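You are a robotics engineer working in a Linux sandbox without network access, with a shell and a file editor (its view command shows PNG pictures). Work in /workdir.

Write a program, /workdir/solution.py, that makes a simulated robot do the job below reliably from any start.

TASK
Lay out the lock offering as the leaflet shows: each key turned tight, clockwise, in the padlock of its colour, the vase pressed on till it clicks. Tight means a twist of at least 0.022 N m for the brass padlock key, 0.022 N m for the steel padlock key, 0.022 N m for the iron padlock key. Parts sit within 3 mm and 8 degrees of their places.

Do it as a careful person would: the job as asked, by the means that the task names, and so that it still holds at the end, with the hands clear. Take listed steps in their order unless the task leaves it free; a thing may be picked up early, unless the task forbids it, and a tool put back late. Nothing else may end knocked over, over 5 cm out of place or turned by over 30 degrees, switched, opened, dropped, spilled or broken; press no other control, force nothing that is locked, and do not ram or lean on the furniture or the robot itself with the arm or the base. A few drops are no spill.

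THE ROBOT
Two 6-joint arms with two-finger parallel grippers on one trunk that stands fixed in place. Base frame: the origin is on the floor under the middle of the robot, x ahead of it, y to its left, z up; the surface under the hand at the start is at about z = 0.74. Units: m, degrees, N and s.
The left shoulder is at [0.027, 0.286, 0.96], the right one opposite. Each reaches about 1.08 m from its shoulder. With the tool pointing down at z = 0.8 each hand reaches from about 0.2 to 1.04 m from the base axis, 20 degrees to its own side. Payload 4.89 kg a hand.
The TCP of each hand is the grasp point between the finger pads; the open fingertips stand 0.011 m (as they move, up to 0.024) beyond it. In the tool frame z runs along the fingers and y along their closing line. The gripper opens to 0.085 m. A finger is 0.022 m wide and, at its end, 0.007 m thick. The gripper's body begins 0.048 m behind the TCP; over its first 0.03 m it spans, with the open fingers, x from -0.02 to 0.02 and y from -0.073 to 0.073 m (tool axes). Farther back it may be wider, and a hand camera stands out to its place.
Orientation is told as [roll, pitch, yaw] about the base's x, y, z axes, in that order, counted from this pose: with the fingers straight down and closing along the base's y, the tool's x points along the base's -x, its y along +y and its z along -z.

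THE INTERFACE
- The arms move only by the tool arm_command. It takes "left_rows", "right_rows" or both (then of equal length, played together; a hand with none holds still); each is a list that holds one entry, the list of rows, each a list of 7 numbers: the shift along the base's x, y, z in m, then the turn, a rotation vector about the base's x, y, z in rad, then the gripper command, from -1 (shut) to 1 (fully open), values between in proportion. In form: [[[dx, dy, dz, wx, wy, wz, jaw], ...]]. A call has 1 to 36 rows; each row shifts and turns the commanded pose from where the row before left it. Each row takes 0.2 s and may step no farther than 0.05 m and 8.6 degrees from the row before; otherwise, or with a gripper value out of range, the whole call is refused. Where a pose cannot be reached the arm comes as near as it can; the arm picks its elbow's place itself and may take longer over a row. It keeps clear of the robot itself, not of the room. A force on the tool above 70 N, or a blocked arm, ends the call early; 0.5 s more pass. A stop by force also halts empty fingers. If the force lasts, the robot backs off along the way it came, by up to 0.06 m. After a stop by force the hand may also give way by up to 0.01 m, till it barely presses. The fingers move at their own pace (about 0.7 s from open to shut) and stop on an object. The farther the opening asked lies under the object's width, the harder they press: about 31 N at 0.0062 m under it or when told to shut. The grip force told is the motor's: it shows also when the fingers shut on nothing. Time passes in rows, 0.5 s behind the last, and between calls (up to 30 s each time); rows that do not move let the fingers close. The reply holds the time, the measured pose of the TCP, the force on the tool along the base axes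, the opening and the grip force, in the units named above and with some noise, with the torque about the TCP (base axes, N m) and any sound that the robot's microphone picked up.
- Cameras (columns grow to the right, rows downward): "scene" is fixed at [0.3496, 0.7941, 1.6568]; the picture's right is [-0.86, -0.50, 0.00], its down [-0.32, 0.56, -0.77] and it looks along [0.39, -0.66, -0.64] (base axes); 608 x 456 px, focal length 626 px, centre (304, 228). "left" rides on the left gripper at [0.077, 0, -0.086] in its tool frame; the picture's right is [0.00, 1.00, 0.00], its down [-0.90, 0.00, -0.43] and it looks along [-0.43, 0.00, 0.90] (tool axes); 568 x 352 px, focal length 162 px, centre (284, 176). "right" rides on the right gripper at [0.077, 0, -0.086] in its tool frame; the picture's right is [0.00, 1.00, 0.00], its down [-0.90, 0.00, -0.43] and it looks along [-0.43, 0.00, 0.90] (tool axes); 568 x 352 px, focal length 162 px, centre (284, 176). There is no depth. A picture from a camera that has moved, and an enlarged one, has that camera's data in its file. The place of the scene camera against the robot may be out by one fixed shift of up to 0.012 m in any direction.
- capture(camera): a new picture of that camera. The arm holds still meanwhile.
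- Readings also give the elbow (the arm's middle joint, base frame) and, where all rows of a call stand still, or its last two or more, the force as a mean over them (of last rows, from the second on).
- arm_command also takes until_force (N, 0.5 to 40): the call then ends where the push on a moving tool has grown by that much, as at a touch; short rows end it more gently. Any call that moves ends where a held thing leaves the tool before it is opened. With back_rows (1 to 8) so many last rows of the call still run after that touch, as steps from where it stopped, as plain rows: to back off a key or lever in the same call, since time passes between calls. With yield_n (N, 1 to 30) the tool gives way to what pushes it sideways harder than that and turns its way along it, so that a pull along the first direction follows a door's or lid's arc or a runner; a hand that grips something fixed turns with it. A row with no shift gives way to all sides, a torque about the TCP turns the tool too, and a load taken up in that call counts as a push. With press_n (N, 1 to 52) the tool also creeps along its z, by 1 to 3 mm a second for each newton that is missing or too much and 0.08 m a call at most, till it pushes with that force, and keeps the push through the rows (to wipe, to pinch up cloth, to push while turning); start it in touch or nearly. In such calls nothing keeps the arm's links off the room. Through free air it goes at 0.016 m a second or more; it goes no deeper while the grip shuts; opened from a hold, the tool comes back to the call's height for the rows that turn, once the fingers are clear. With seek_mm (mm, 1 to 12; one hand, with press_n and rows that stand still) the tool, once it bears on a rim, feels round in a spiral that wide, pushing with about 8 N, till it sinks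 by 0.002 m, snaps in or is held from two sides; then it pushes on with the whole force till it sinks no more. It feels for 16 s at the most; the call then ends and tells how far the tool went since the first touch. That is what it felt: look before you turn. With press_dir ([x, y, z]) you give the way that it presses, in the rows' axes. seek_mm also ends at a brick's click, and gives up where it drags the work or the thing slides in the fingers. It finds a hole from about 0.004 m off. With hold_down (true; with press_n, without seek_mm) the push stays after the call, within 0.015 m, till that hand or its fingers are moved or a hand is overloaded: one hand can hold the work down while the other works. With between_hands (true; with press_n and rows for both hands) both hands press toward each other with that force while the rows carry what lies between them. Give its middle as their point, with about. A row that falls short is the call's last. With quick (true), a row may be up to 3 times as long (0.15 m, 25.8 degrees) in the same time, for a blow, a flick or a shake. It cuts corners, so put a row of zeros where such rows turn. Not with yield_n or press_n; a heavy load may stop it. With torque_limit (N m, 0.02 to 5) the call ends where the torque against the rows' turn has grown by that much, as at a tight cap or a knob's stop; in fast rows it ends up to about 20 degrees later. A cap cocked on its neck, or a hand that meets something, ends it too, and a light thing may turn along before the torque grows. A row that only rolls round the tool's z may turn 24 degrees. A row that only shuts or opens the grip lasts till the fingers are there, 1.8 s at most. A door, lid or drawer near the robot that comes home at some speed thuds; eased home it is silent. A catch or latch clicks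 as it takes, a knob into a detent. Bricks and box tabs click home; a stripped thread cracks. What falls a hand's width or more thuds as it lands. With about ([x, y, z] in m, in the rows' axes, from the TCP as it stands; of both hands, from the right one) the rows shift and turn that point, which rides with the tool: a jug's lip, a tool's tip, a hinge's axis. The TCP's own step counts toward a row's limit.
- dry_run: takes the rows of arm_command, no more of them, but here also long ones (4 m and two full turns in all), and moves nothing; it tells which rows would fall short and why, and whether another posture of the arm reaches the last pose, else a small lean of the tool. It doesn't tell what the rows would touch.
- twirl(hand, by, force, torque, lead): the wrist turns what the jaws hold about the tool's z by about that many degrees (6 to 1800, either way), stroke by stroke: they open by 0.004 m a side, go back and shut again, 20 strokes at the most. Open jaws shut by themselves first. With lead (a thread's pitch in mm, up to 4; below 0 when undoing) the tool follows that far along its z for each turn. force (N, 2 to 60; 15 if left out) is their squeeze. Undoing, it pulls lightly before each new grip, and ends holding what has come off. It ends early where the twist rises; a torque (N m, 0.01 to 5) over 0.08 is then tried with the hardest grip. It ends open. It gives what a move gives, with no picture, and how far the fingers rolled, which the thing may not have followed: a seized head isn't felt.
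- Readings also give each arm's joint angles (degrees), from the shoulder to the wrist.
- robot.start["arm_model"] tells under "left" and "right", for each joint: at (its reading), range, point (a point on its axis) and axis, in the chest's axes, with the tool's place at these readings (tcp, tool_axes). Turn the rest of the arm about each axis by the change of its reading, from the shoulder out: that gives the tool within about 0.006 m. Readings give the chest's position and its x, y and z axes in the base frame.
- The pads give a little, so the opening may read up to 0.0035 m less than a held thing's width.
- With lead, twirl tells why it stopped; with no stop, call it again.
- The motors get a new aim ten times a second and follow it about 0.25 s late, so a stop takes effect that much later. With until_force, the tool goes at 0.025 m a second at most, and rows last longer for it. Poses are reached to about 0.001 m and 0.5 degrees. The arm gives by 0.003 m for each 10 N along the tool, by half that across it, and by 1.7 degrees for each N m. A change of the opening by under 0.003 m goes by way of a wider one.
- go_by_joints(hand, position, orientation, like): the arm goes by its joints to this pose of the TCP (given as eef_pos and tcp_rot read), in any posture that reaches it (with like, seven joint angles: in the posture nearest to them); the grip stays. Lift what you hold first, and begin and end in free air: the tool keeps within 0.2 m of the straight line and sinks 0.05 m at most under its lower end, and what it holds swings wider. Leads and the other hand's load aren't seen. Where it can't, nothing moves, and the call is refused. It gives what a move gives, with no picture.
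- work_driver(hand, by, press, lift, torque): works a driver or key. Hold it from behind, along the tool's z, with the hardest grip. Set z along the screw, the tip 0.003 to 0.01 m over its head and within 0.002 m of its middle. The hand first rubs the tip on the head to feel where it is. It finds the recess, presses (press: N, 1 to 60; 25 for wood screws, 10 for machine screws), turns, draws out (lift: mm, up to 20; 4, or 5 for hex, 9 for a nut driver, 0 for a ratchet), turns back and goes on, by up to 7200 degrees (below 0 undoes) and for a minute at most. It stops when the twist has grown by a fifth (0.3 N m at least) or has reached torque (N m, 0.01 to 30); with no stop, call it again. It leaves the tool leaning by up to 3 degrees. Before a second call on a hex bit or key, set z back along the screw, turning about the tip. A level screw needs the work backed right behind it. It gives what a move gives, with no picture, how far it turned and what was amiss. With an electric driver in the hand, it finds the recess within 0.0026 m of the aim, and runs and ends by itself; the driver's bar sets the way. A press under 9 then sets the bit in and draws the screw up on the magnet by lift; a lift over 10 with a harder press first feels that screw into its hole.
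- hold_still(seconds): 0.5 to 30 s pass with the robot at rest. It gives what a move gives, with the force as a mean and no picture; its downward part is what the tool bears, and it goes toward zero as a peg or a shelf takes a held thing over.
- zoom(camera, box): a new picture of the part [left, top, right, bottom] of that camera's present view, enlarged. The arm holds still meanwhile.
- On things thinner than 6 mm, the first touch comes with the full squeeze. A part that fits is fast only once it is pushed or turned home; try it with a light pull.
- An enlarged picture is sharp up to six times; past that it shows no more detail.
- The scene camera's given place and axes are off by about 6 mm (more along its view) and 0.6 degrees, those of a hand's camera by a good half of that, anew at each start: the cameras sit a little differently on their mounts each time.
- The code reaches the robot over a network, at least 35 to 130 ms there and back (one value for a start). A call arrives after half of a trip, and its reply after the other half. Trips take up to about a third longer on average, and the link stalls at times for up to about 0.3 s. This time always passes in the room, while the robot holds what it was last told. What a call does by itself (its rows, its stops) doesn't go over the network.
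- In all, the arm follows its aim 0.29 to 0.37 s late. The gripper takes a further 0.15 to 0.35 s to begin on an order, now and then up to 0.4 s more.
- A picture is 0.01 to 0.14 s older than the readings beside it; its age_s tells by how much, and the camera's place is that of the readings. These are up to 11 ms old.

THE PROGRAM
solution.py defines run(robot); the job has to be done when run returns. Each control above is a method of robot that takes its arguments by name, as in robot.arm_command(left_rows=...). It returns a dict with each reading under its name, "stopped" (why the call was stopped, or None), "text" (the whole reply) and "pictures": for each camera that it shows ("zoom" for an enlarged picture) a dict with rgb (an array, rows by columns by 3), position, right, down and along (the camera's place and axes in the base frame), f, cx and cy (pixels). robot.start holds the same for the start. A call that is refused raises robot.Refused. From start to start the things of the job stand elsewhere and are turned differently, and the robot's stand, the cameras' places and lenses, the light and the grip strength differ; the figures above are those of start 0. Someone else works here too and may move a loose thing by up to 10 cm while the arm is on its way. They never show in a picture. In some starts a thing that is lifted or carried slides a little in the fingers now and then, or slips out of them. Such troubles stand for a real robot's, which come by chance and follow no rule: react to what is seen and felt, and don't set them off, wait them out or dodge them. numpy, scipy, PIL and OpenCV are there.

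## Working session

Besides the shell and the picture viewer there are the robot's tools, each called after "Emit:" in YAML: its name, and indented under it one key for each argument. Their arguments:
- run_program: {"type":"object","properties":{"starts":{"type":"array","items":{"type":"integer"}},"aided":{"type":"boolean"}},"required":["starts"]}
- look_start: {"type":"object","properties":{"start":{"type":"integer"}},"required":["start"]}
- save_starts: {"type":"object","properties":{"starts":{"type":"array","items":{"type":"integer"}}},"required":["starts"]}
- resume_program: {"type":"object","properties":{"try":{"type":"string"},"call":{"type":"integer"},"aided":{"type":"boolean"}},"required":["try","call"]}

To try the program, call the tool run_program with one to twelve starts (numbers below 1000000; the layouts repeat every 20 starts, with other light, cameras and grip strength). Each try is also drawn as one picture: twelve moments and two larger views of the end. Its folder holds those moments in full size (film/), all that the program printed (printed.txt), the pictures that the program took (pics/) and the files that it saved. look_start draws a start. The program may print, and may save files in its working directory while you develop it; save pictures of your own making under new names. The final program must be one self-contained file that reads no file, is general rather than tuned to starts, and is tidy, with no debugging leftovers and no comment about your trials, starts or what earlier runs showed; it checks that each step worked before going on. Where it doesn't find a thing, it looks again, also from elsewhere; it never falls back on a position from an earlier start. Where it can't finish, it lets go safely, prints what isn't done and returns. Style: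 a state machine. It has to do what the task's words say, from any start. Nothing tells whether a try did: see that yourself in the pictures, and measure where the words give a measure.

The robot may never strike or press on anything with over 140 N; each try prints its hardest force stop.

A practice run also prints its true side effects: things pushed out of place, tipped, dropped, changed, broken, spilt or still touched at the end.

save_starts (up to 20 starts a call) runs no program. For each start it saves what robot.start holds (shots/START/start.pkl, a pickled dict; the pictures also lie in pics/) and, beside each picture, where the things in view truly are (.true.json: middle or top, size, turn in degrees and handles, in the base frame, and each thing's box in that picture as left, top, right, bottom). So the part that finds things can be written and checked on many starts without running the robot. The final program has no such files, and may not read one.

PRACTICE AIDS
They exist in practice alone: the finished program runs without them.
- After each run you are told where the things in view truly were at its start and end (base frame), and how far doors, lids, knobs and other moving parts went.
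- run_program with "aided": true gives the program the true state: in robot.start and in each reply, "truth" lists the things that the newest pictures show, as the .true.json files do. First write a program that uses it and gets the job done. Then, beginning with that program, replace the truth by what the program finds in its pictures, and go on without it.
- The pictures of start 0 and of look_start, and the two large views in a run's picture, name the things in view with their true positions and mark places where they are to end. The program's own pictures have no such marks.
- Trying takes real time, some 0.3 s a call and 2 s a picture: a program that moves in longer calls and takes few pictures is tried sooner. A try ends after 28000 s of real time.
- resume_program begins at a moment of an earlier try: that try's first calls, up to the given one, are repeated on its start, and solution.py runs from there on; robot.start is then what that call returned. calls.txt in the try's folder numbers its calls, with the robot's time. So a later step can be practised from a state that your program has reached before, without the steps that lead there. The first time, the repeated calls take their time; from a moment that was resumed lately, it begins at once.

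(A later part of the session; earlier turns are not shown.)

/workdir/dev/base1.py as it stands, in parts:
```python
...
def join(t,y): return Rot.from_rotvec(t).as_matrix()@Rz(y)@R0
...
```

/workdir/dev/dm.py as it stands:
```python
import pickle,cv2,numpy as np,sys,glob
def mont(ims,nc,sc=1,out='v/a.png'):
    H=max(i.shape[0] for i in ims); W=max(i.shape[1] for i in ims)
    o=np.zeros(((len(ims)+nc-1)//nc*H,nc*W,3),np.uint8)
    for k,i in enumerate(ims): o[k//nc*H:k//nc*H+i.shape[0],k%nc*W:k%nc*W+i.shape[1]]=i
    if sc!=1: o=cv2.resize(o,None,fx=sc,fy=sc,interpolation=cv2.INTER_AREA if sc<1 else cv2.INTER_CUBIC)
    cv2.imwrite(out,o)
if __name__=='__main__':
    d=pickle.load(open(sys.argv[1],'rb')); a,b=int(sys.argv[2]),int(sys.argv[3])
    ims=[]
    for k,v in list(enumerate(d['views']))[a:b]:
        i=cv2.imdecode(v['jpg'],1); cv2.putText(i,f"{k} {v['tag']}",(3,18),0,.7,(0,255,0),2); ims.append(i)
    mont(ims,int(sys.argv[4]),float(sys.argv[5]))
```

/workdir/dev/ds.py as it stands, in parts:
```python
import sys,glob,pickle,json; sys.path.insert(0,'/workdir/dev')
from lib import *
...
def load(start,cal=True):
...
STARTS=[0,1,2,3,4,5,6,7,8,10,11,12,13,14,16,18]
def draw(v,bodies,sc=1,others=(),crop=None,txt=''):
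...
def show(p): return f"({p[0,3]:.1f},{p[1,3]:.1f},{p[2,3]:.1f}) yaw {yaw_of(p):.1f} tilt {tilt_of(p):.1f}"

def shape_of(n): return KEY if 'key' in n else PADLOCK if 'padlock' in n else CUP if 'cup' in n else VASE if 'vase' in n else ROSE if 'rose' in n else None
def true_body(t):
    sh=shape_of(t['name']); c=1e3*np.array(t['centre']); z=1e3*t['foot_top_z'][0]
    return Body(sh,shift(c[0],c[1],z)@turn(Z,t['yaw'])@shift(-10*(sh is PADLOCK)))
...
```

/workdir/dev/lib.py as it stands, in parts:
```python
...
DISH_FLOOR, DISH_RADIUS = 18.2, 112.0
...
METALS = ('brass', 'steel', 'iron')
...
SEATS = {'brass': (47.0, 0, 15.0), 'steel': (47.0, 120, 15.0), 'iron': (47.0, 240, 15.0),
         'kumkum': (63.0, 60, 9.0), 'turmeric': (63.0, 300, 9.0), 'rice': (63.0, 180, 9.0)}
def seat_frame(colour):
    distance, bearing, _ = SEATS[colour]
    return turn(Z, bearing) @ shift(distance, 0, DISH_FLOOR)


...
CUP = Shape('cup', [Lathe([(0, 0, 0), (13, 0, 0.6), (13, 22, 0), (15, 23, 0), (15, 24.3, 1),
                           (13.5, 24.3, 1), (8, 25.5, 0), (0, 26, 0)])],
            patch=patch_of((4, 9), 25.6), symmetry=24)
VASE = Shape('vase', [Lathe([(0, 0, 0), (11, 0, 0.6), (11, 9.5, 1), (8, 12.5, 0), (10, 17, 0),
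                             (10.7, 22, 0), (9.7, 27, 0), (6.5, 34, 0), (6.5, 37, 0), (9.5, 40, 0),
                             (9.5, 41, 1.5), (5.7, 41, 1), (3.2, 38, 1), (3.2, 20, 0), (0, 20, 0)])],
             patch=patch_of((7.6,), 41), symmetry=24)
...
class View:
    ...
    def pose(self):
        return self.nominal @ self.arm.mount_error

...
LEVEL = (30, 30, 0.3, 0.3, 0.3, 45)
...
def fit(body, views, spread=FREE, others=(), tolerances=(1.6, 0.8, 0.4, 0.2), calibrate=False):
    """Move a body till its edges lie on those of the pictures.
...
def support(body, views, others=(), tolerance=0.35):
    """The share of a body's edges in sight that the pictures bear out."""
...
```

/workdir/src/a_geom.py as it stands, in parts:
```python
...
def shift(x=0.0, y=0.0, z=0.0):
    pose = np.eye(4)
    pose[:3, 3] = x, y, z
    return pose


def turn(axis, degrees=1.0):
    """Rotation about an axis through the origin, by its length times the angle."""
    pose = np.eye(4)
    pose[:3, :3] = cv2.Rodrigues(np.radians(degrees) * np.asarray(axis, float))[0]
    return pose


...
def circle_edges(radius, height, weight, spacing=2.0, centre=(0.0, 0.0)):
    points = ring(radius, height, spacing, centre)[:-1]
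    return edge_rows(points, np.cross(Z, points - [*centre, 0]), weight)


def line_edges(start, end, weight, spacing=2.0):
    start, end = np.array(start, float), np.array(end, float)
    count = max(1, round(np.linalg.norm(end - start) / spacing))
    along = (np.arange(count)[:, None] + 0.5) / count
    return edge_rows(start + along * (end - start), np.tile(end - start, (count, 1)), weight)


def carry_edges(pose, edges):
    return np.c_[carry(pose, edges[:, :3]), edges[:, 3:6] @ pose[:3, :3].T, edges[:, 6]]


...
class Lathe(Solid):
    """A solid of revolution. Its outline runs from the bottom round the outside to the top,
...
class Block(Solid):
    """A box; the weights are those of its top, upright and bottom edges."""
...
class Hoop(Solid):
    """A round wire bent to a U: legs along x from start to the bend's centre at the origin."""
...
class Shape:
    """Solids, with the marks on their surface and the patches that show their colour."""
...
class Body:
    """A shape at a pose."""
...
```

View /workdir/v/a.png

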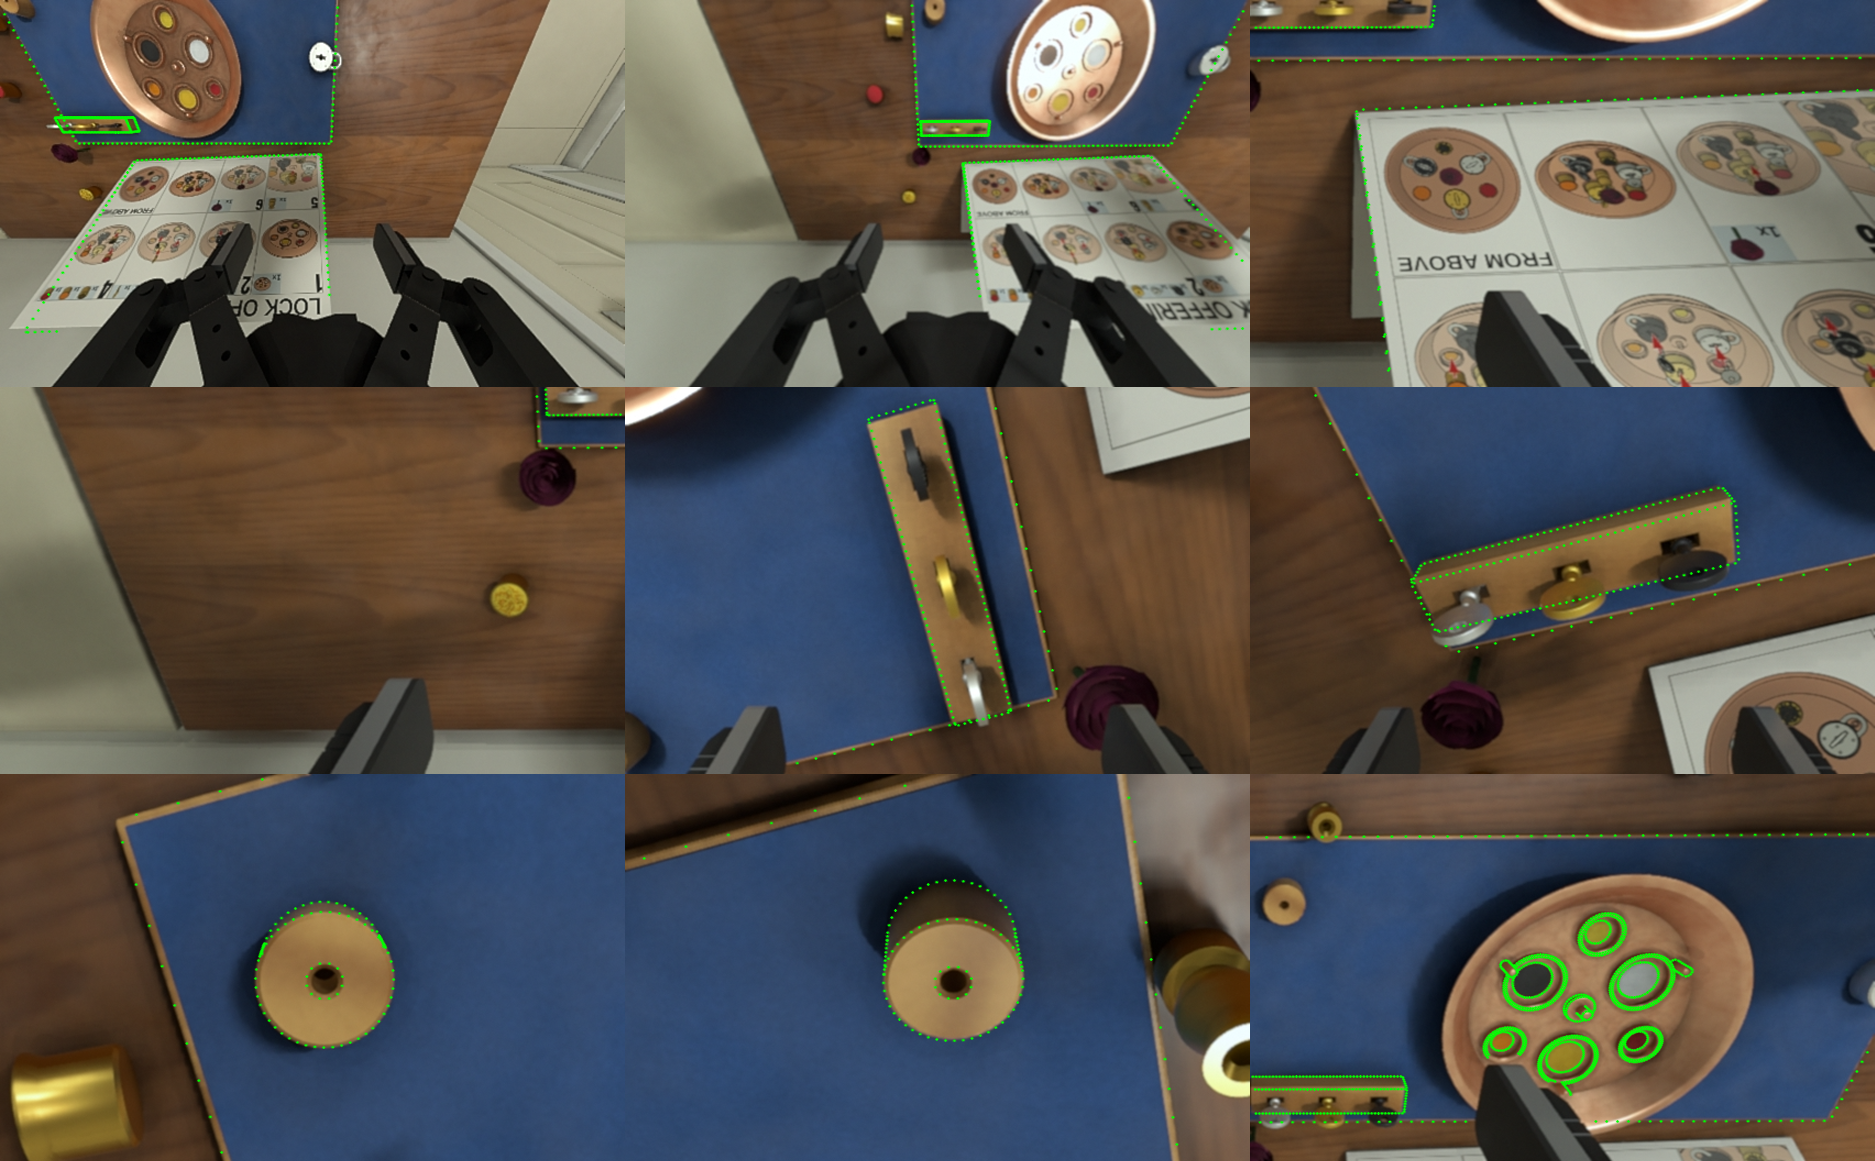

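```bash
cd /workdir; cat > dev/opt.py <<'E'
from ds import *
Lathe.CELL=0.3
def padlock(p):
    top=p['top']; c=p['ch']; r=p['r']
    body=Lathe([(0,0,0),(r-p['chb'],0,0),(r,p['chb'],0),(r,top-c,1),(r-c,top,.3),(0,top,0)])
    sh=Hoop(-13.,p['bend'],p['wire'],shift(p['sx'],0,p['sz']),.6)
    hole=circle_edges(p['hole'],top,1.,1.2); m=[hole[np.abs(hole[:,1])>3]]
    for a,b in itertools.product((-1,1),repeat=2):
        m.append(line_edges((3.5*a,p['w']*b,top),(8.3*a,p['w']*b,top),1.,1.2)); m.append(line_edges((p['l']*a,0,top),(p['l']*a,2.5*b,top),1.,1.2))
    return Shape('padlock',[body,sh],m)
def cup(p): return Shape('cup',[Lathe([(0,0,0),(p['r']-p['ch'],0,0),(p['r'],p['ch'],0),(p['r'],p['z1'],0),(p['R'],p['top'],1),(p['ri'],p['top'],1),(7.5,26.2,0),(0,27,0)])])
def vase(p): return Shape('vase',[Lathe([(0,0,0),(p['r'],0,.6),(p['r'],p['z1'],1),(p['r2'],p['z2'],.3),(p['r3'],18,0),(p['r4'],23,0),(p['r5'],29,0),(p['r6'],33.5,0),(p['r6'],37,0),(p['R'],p['top'],1.5),(p['ri'],p['top'],1),(p['rh'],p['zh'],1),(p['rh'],20,0),(0,20,0)])])
def key(p):
    face=shift(z=p['h'])@turn(X,90); t=p['t']
    bow=Lathe([(0,-t,0),(p['r'],-t,1),(p['r'],t,1),(0,t,0)],face); s=p['s']; c=p['c']
    shaft=Lathe([(0,13,0),(s,13,0),(s,c-p['ct'],0),(p['cr'],c-p['ct'],0),(p['cr'],c+p['ct'],0),(s,c+p['ct'],0),(s,23,0),(0,23,0)],spacing=1.2)
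    return Shape('key',[bow,shaft],[carry_edges(face,circle_edges(p['hr'],k,1.,centre=(0,p['hz']))) for k in(-t,t)])
def dish(p):
    f=p['floor']
    so=[Lathe([(0,0,0),(70,0,0),(70,14,0),(88,14,0),(p['R'],p['top']-2,0),(p['R'],p['top']-1,0),(p['R']-2,p['top'],0),(p['Ri'],p['top']-1,0),(p['F'],f,.3),(0,f,0)],limb=.3,spacing=5),
        Lathe([(0,0,0),(p['br'],0,0),(p['br'],p['bh'],1),(p['pr'],p['bh'],0),(p['pr'],p['ph']-1,0),(p['pr']-1,p['ph'],0),(0,p['ph'],0)],shift(z=f))]; m=[]
    for c in SEATS:
        fr=shift(z=f-DISH_FLOOR)@seat_frame(c); k='L' if c in METALS else 'C'; i,o,t=p[k+'i'],p[k+'o'],p[k+'t']
        so.append(Lathe([(i-1,0,0),(o,0,0),(o,t,.4),(i,t,.4),(i-1,0,0)],fr,limb=0)); m.append(carry_edges(fr,circle_edges(p[k+'d'],0,2.)))
        if k=='L': so.append(Lathe([(0,0,0),(p['sr'],0,0),(p['sr'],p['sh']-1.5,0),(p['sr']-1.5,p['sh'],0),(0,p['sh'],0)],fr@shift(p['sx']),limb=.5))
    return Shape('dish',so,m)
def board(p):
    return Shape('board',[Block((-p['a'],-p['b'],0),(p['a'],p['b'],9),(1,0,0),spacing=8),Block((p['rx']-p['ra'],p['ry']-p['rb'],9),(p['rx']+p['ra'],p['ry']+p['rb'],p['rt']),(1,.5,.5),spacing=3),
        Lathe([(0,0,0),(p['sr'],0,.6),(p['sr'],p['st'],1),(4,p['st'],1),(3,5,0),(0,5,0)],shift(p['sx'],p['sy'],9))])
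def leaf(p): return Shape('l',[Block((0,-p['w'],0),(3,p['w'],p['l']),(1,1,1),turn(Y,p['lean']),spacing=8)])
which=sys.argv[1]
F,P,spread,step={'padlock':(padlock,dict(top=18,ch=.8,chb=1,r=20,bend=10,wire=3,sx=27,sz=13.5,hole=4,w=2.75,l=8.5),LEVEL,.8),
 'cup':(cup,dict(r=13,ch=.8,z1=19.5,R=15,top=24,ri=13.5),LEVEL,.4),
 'vase':(vase,dict(r=11,z1=9.7,r2=8.2,z2=12.7,r3=10.2,r4=10.7,r5=9,r6=7,R=9.5,top=41,ri=5.7,rh=3.2,zh=38),LEVEL,.4),
 'key':(key,dict(h=34,t=2,r=12.3,s=2.6,c=15.5,ct=1,cr=4,hr=3.5,hz=5),(30,30,.1,3,3,30),.4),
 'dish':(dish,dict(floor=18.2,R=112,top=41,Ri=108,F=84,br=11,bh=3.5,pr=4,ph=13.8,Li=21.6,Lo=23.5,Lt=4.8,Ld=15,Ci=14.6,Co=16.5,Ct=5.8,Cd=9,sr=3.5,sh=14.8,sx=27),(30,30,.1,.05,.05,30),.5),
 'board':(board,dict(a=128,b=268,rx=92,ry=-195,ra=13,rb=67,rt=25,sr=15,st=20,sx=-85,sy=-232),LEVEL,1),
 'leaf':(leaf,dict(w=210,l=305,lean=31),LEVEL,2)}[which]
I=[]
for s in {'dish':(0,1,3,5,8),'leaf':(1,10),'board':(1,3,6,10,12,13)}.get(which,STARTS[:10]+[18]):
    V,T,arms,D=load(s)
    if which=='dish': I+=[[D[k].pose,[v for v in V if v.tag=='dish' and v.arm.side==k][:3]] for k in D]
    elif which=='board': c=T['brass padlock key']['centre']; I.append([shift(c[0]*1e3-92,c[1]*1e3+195,740),[v for v in V if v.tag in('rack','stand','tile')]])
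    elif which=='leaf': t=T['lock offering leaflet']; c=1e3*np.array(t['centre']); I.append([shift(c[0],c[1],740)@turn(Z,t['yaw']+90)@shift(-96.5),[v for v in V if v.tag in('wide','tile')]])
    else:
        for n,t in T.items():
            if shape_of(n) and shape_of(n).name==which and not t['tilt']: I.append([true_body(t).pose,[v for v in V if v.tag==n]])
def score(p,tol): sh=F(p); return np.mean([support(Body(sh,a),v,tolerance=tol) for a,v in I])
for rnd in range(4):
    sh=F(P)
    for i in I: i[0]=fit(Body(sh,i[0]),i[1],spread,tolerances=(1.6,.8,.4,.2) if rnd==0 else (.4,.2)).pose
    tol=max(.2,step*.7); best=score(P,tol)
    for k in P:
        for d in (step,-step):
            moved=False
            while True:
                q=dict(P); q[k]=round(P[k]+d,2); s=score(q,tol)
                if s>best+2e-4: best,P,moved=s,q,True
                else: break
            if moved: break
    step/=2
print(which,round(best,3),P)
E
export OMP_NUM_THREADS=1; (for w in padlock cup vase leaf; do python dev/opt.py $w; done) & (for w in key dish board; do python dev/opt.py $w; done); wait
```

```text
key 0.436 {'h': 34, 't': 1.9, 'r': 12.25, 's': 2.8, 'c': 15.5, 'ct': 1, 'cr': 4, 'hr': 3.6, 'hz': 5.3}
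padlock 0.389 {'top': 18.1, 'ch': 1.2, 'chb': 1.8, 'r': 20, 'bend': 9.9, 'wire': 2.8, 'sx': 25.5, 'sz': 12.5, 'hole': 4.2, 'w': 2.15, 'l': 8.5}
cup 0.381 {'r': 13, 'ch': 0.7, 'z1': 19.9, 'R': 15.05, 'top': 24, 'ri': 13.5}
vase 0.451 {'r': 11, 'z1': 9.7, 'r2': 8.0, 'z2': 12.9, 'r3': 10.0, 'r4': 10.8, 'r5': 8.95, 'r6': 7.4, 'R': 9.6, 'top': 41, 'ri': 5.7, 'rh': 3.15, 'zh': 38.35}
leaf 0.62 {'w': 210, 'l': 307.25, 'lean': 31}
dish 0.303 {'floor': 18.14, 'R': 111.5, 'top': 41, 'Ri': 108, 'F': 84.5, 'br': 11, 'bh': 3.5, 'pr': 4, 'ph': 13.8, 'Li': 21.3, 'Lo': 23.38, 'Lt': 3.8, 'Ld': 15, 'Ci': 14.1, 'Co': 16.25, 'Ct': 5.3, 'Cd': 8.94, 'sr': 4.0, 'sh': 14.3, 'sx': 27}
board 0.382 {'a': 128.25, 'b': 268, 'rx': 92.12, 'ry': -194.75, 'ra': 13, 'rb': 67, 'rt': 24.75, 'sr': 15, 'st': 19, 'sx': -85, 'sy': -232}/workdir/dev/lib.py:171: RuntimeWarning: invalid value encountered in divide
  along = np.clip((cells - a) @ (b - a) / ((b - a) @ (b - a)), 0, 1)
```

```bash
cd /workdir; ls src dev
cat > dev/t3.py <<'E'
from ds import *
ims=[]
V,T,arms,D=load(1)
for k in D: print(k,show(D[k].pose),[round(support(D[k],[v]),2) for v in V if v.tag=='dish' and v.arm.side==k])
for n in ('brass padlock','kumkum cup','brass bud vase','brass padlock key'):
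    vs=[v for v in V if v.tag==n]; b=fit(true_body(T[n]),vs,LEVEL); print(n,show(b.pose),[round(support(b,vs,tolerance=t),2) for t in (.35,.2)],[round(support(b,[v]),2) for v in vs])
    ims+=[draw(v,[b],2)[70:634,286:850] for v in vs]
mont(ims,4,.7)
E
python dev/t3.py
```

```text
dev:
base0.py
base1.py
build.sh
cal0.py
collect.py
dm.py
ds.py
hg.py
lib.py
meas.py
meas2.py
mont.py
opt.py
ortho0.py
t1.py
t2.py
t3.py
x9.npy

src:
a_geom.py
b_shapes.py
c_arm.py
d_view.py
left (710.6,-14.1,749.3) yaw -179.8 tilt 0.1 [np.float64(0.74), np.float64(0.72), np.float64(0.73), np.float64(0.74)]
right (711.3,-14.0,748.3) yaw -179.8 tilt 0.2 [np.float64(0.68), np.float64(0.68), np.float64(0.64), np.float64(0.68)]
brass padlock (792.4,214.0,749.1) yaw -129.5 tilt 0.1 [np.float64(0.7), np.float64(0.53)] [np.float64(0.71), np.float64(0.68)]
kumkum cup (652.1,-221.9,748.3) yaw -99.0 tilt 0.1 [np.float64(0.89), np.float64(0.78)] [np.float64(0.94), np.float64(0.84)]
brass bud vase (567.6,119.9,749.6) yaw 82.5 tilt 0.1 [np.float64(0.86), np.float64(0.77)] [np.float64(0.85), np.float64(0.88)]
brass padlock key (777.7,-229.8,751.9) yaw -90.2 tilt 0.3 [np.float64(0.58), np.float64(0.44)] [np.float64(0.7), np.float64(0.51)]
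```

View /workdir/v/a.png

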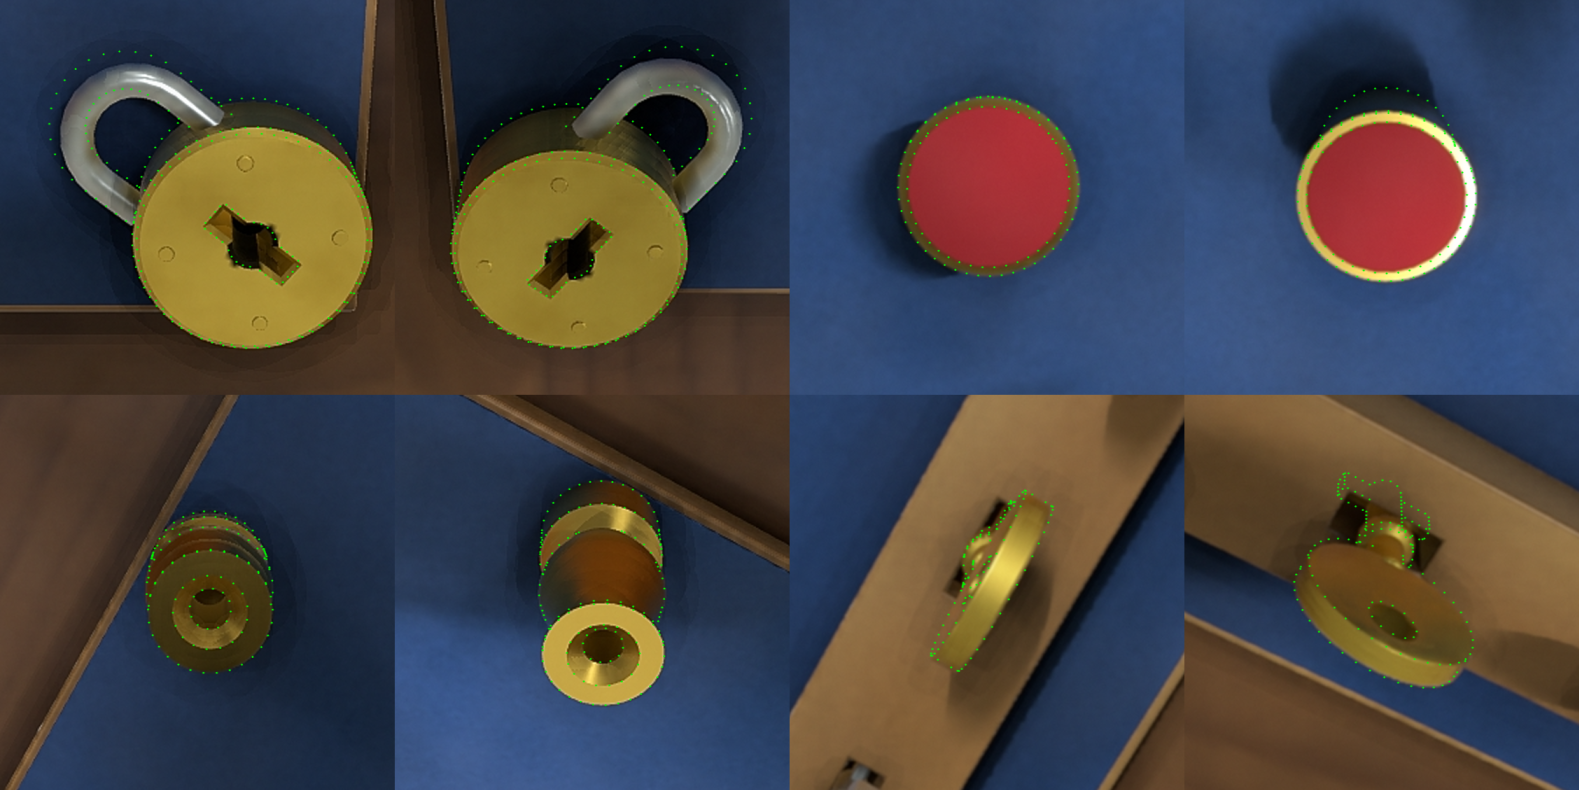

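```bash
cd /workdir; cat > dev/t1.py <<'E'
from ds import *
for s in STARTS:
    V,T,arms,D=load(s); o=f'{s:2d} dish '+' '.join(f"{np.mean([support(D[k],[v]) for v in V if v.tag=='dish' and v.arm.side==k]):.2f} z{D[k].pose[2,3]-749:+.1f}" for k in D)
    for n,t in sorted(T.items()):
        if shape_of(n) in (CUP,VASE) and not t['tilt']:
            vs=[v for v in V if v.tag==n]; b=fit(true_body(t),vs,LEVEL); o+=f" | {n[:4]} {support(b,vs):.2f}/{support(b,vs,tolerance=.2):.2f} {np.round((b.pose-true_body(t).pose)[:3,3],1)}"
    print(o)
E
python dev/t1.py
```

```text
 0 dish 0.68 z+0.6 0.70 z+0.9 | bras 0.77/0.59 [-0.1 -0.   0.9] | rice 0.72/0.55 [-0.  -0.   0.6] | turm 0.81/0.67 [0.1 0.  0.2]
 1 dish 0.73 z+0.3 0.67 z-0.7 | bras 0.86/0.77 [-0.4 -0.1  0.6] | kumk 0.89/0.78 [ 0.1  0.1 -0.7] | rice 0.79/0.69 [ 0.4 -0.1 -0.4] | turm 0.81/0.69 [ 0.2  0.5 -0.4]
 2 dish 0.63 z+0.7 0.75 z-0.8 | bras 0.80/0.66 [-0.1  0.4 -0.6] | kumk 0.87/0.75 [-0.2  0.5 -0.8] | rice 0.78/0.66 [-0.4 -0.2 -0.8] | turm 0.83/0.67 [-0.6  0.1 -1.1]
 3 dish 0.64 z-0.1 0.67 z+0.0 | bras 0.83/0.70 [-0.1  0.6 -0.4] | kumk 0.85/0.72 [ 0.   0.8 -0.4] | rice 0.79/0.63 [ 0.   0.3 -0.5] | turm 0.85/0.73 [-0.3  0.3 -0.5]
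 4 dish 0.72 z-0.4 0.70 z-0.2 | bras 0.86/0.77 [0.5 0.2 0.1] | rice 0.81/0.71 [ 0.2  0.7 -0.4]
 5 dish 0.66 z-0.4 0.68 z-0.3 | bras 0.82/0.71 [0.1 0.6 0.3] | kumk 0.89/0.80 [0.1 0.2 0. ] | rice 0.83/0.73 [-0.2  0.5 -0. ] | turm 0.81/0.68 [ 0.1 -0.1 -0.2]
 6 dish 0.69 z+0.6 0.65 z-0.2 | bras 0.77/0.62 [-0.2  0.1  0. ] | kumk 0.84/0.73 [-0.1  0.2 -0.3] | rice 0.79/0.69 [-0.5  0.1 -0.1] | turm 0.81/0.69 [ 0.1 -0.1  0.2]
 7 dish 0.56 z+0.1 0.67 z-0.1 | bras 0.87/0.79 [-0.4  0.1  0.2] | kumk 0.88/0.79 [-0.1  0.3 -0. ] | rice 0.76/0.62 [-0.1  0.1 -0.2] | turm 0.93/0.86 [-0.2 -0.   0.1]
 8 dish 0.63 z-0.9 0.69 z-0.9 | bras 0.85/0.75 [-0.2 -0.2 -0.2] | kumk 0.87/0.77 [-0.1  0.3 -0.4] | turm 0.80/0.67 [-0.3 -0.2 -0.4]
10 dish 0.67 z-0.5 0.65 z+0.1 | bras 0.82/0.71 [-0.1 -0.3  0.2] | kumk 0.87/0.78 [-0.4 -0.3  0.2] | rice 0.81/0.71 [ 0.2 -0.2  0.2]
11 dish 0.61 z-0.8 0.70 z-0.1 | bras 0.85/0.75 [-0.1 -0.1  0.3] | kumk 0.87/0.79 [ 0.  -0.4 -0. ] | rice 0.75/0.58 [ 0.3  0.2 -0. ] | turm 0.83/0.71 [ 0.5  0.2 -0.4]
12 dish 0.69 z+0.3 0.67 z+0.0 | bras 0.84/0.75 [-0.2  0.5 -0. ] | rice 0.79/0.66 [ 0.1 -0.2 -0.3] | turm 0.87/0.77 [-0.1  0.4 -0.3]
13 dish 0.68 z+1.6 0.77 z+0.8 | bras 0.80/0.67 [ 0.4 -0.3  1. ] | kumk 0.83/0.68 [ 0.5 -0.2  0.9] | rice 0.87/0.76 [-0.4 -0.4  1. ] | turm 0.87/0.75 [ 0.1 -0.2  0.9]
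14 dish 0.71 z-1.2 0.75 z-0.9 | bras 0.87/0.78 [ 0.  -0.5 -0.3] | kumk 0.86/0.76 [ 0.4  0.  -0.6] | turm 0.85/0.76 [-0.1 -0.2 -0.4]
16 dish 0.69 z+0.0 0.72 z-0.4 | bras 0.87/0.78 [ 0.5  0.3 -0.3] | kumk 0.90/0.84 [ 0.1  0.1 -0.6] | rice 0.84/0.73 [ 0.1  0.4 -0.4] | turm 0.86/0.75 [-0.6 -0.3 -0.7]
18 dish 0.68 z+0.1 0.77 z+0.1 | kumk 0.85/0.74 [-0.7 -0.2  0.2] | rice 0.83/0.71 [-0.1  0.5  0.2] | turm 0.86/0.76 [-0.2 -0.1 -0. ]
```

```bash
cd /workdir; sed -i '/^Lathe.CELL/d' dev/opt.py; sed -i "s/bend=10,wire=3,sx=27,sz=13.5,hole=4,w=2.75/bend=9.9,wire=2.8,sx=25.5,sz=12.5,hole=4.2,w=2.4/; s/ch=.8,chb=1,/ch=1.1,chb=1.5,/" dev/opt.py; mkdir -p /tmp/o; cp dev/opt.py dev/ds.py dev/lib.py dev/dm.py /tmp/o/; sed -i "s#/workdir/dev'#/tmp/o'#" /tmp/o/ds.py; export OMP_NUM_THREADS=1; nohup sh -c 'for w in padlock cup vase key dish board; do python /tmp/o/opt.py $w; done' > /tmp/o/out.txt 2>&1 &
cd /workdir; cat > dev/t4.py <<'E'
from ds import *
ims=[]
for s in (0,2,5,7,10,13):
    V,T,arms,D=load(s,False)
    for k in (5,15):
        v=V[k]; L=np.log(cv2.GaussianBlur(v.rgb,(0,0),.7)+20)
        med=cv2.medianBlur(v.rgb.astype(np.uint8),41).astype('f4'); d=L-np.log(med+20)
        m=d.mean(-1,keepdims=True); sal=np.sqrt(((d-m)**2).sum(-1)*9+m[...,0]**2)
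        f=v.field; e=np.sqrt(f[...,0]+f[...,2])/f[...,3]
        ims+=[v.rgb[:230,:,::-1].astype(np.uint8),cv2.cvtColor((e*1500).clip(0,255).astype(np.uint8),8)[:230]] if k==5 or s in (0,13) else []
mont(ims,4,.85)
E
python dev/t4.py
```

```text
(no output)
```

View /workdir/v/a.png

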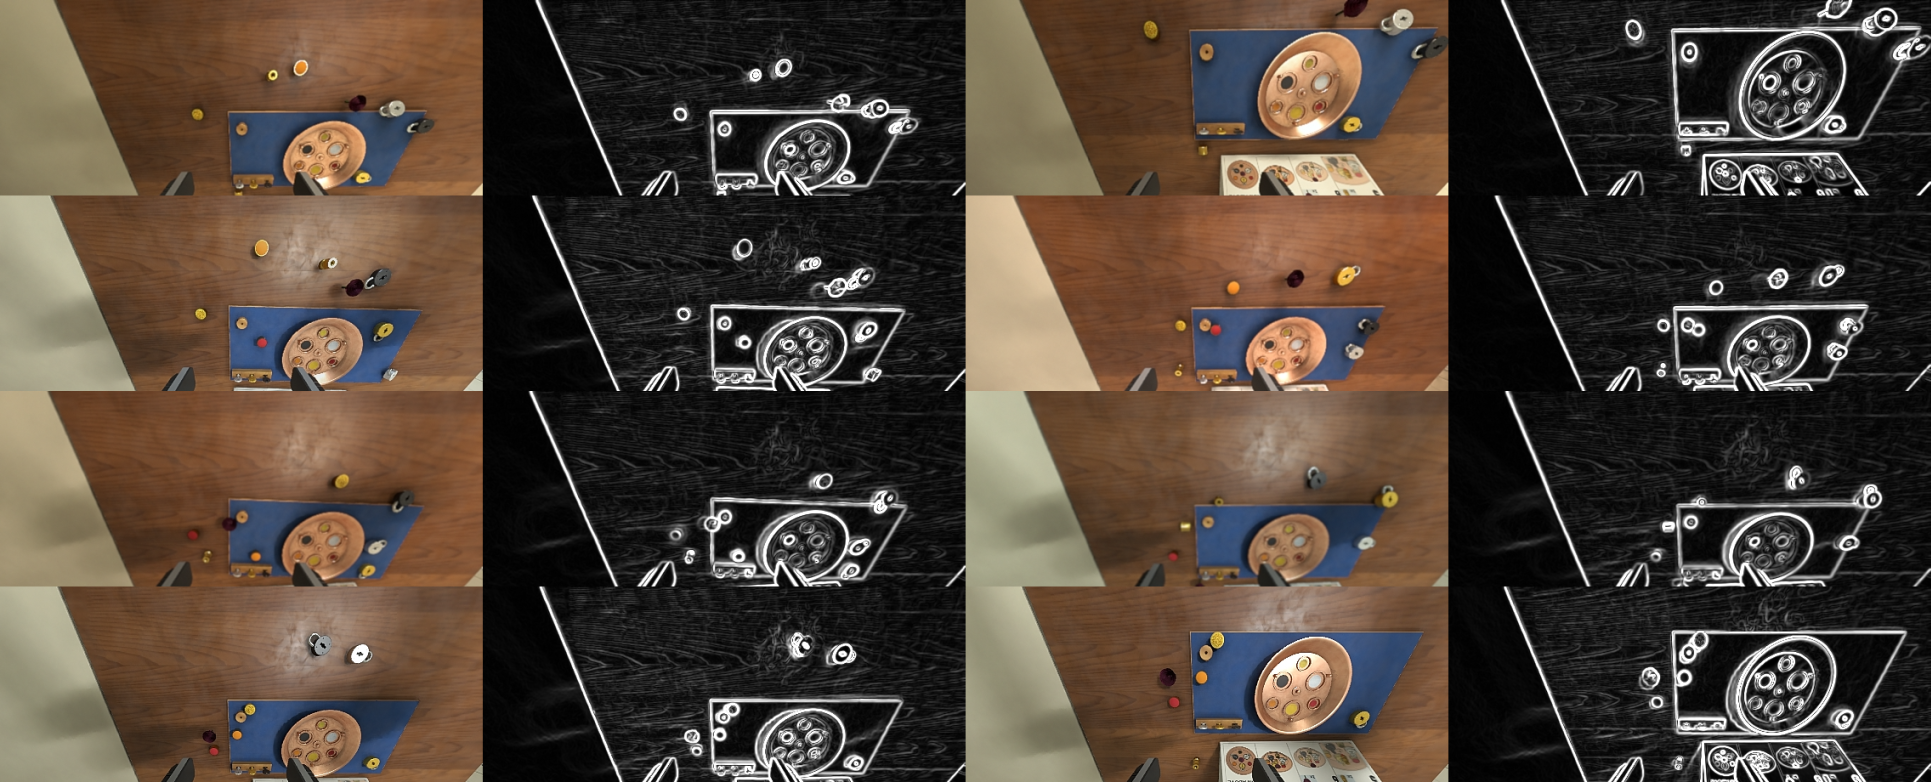

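```bash
sleep 240; cat /tmp/o/out.txt
```

```text
padlock 0.721 {'top': 18, 'ch': 1.2, 'chb': 1.3, 'r': 20, 'bend': 9.9, 'wire': 2.8, 'sx': 25.1, 'sz': 9.7, 'hole': 4.2, 'w': 2.6, 'l': 8.6}
cup 0.788 {'r': 13, 'ch': 1.2, 'z1': 19.5, 'R': 15.1, 'top': 23.9, 'ri': 13.5}
vase 0.759 {'r': 11.05, 'z1': 9.65, 'r2': 7.8, 'z2': 12.5, 'r3': 10.05, 'r4': 10.8, 'r5': 9.2, 'r6': 8.2, 'R': 9.55, 'top': 41.05, 'ri': 5.7, 'rh': 3.15, 'zh': 38.35}
key 0.612 {'h': 34, 't': 1.9, 'r': 12.25, 's': 2.7, 'c': 15.9, 'ct': 1.1, 'cr': 4, 'hr': 3.55, 'hz': 5.5}
dish 0.712 {'floor': 18.2, 'R': 112.82, 'top': 41.18, 'Ri': 108, 'F': 85.5, 'br': 11.12, 'bh': 3.75, 'pr': 4, 'ph': 12.8, 'Li': 21.6, 'Lo': 23.44, 'Lt': 4.8, 'Ld': 14.88, 'Ci': 14.53, 'Co': 16.5, 'Ct': 5.8, 'Cd': 8.88, 'sr': 3.75, 'sh': 12.8, 'sx': 26.5}
board 0.74 {'a': 127.88, 'b': 267.88, 'rx': 92.12, 'ry': -195, 'ra': 14.12, 'rb': 66.12, 'rt': 25.38, 'sr': 15, 'st': 19.62, 'sx': -85.12, 'sy': -232}
```

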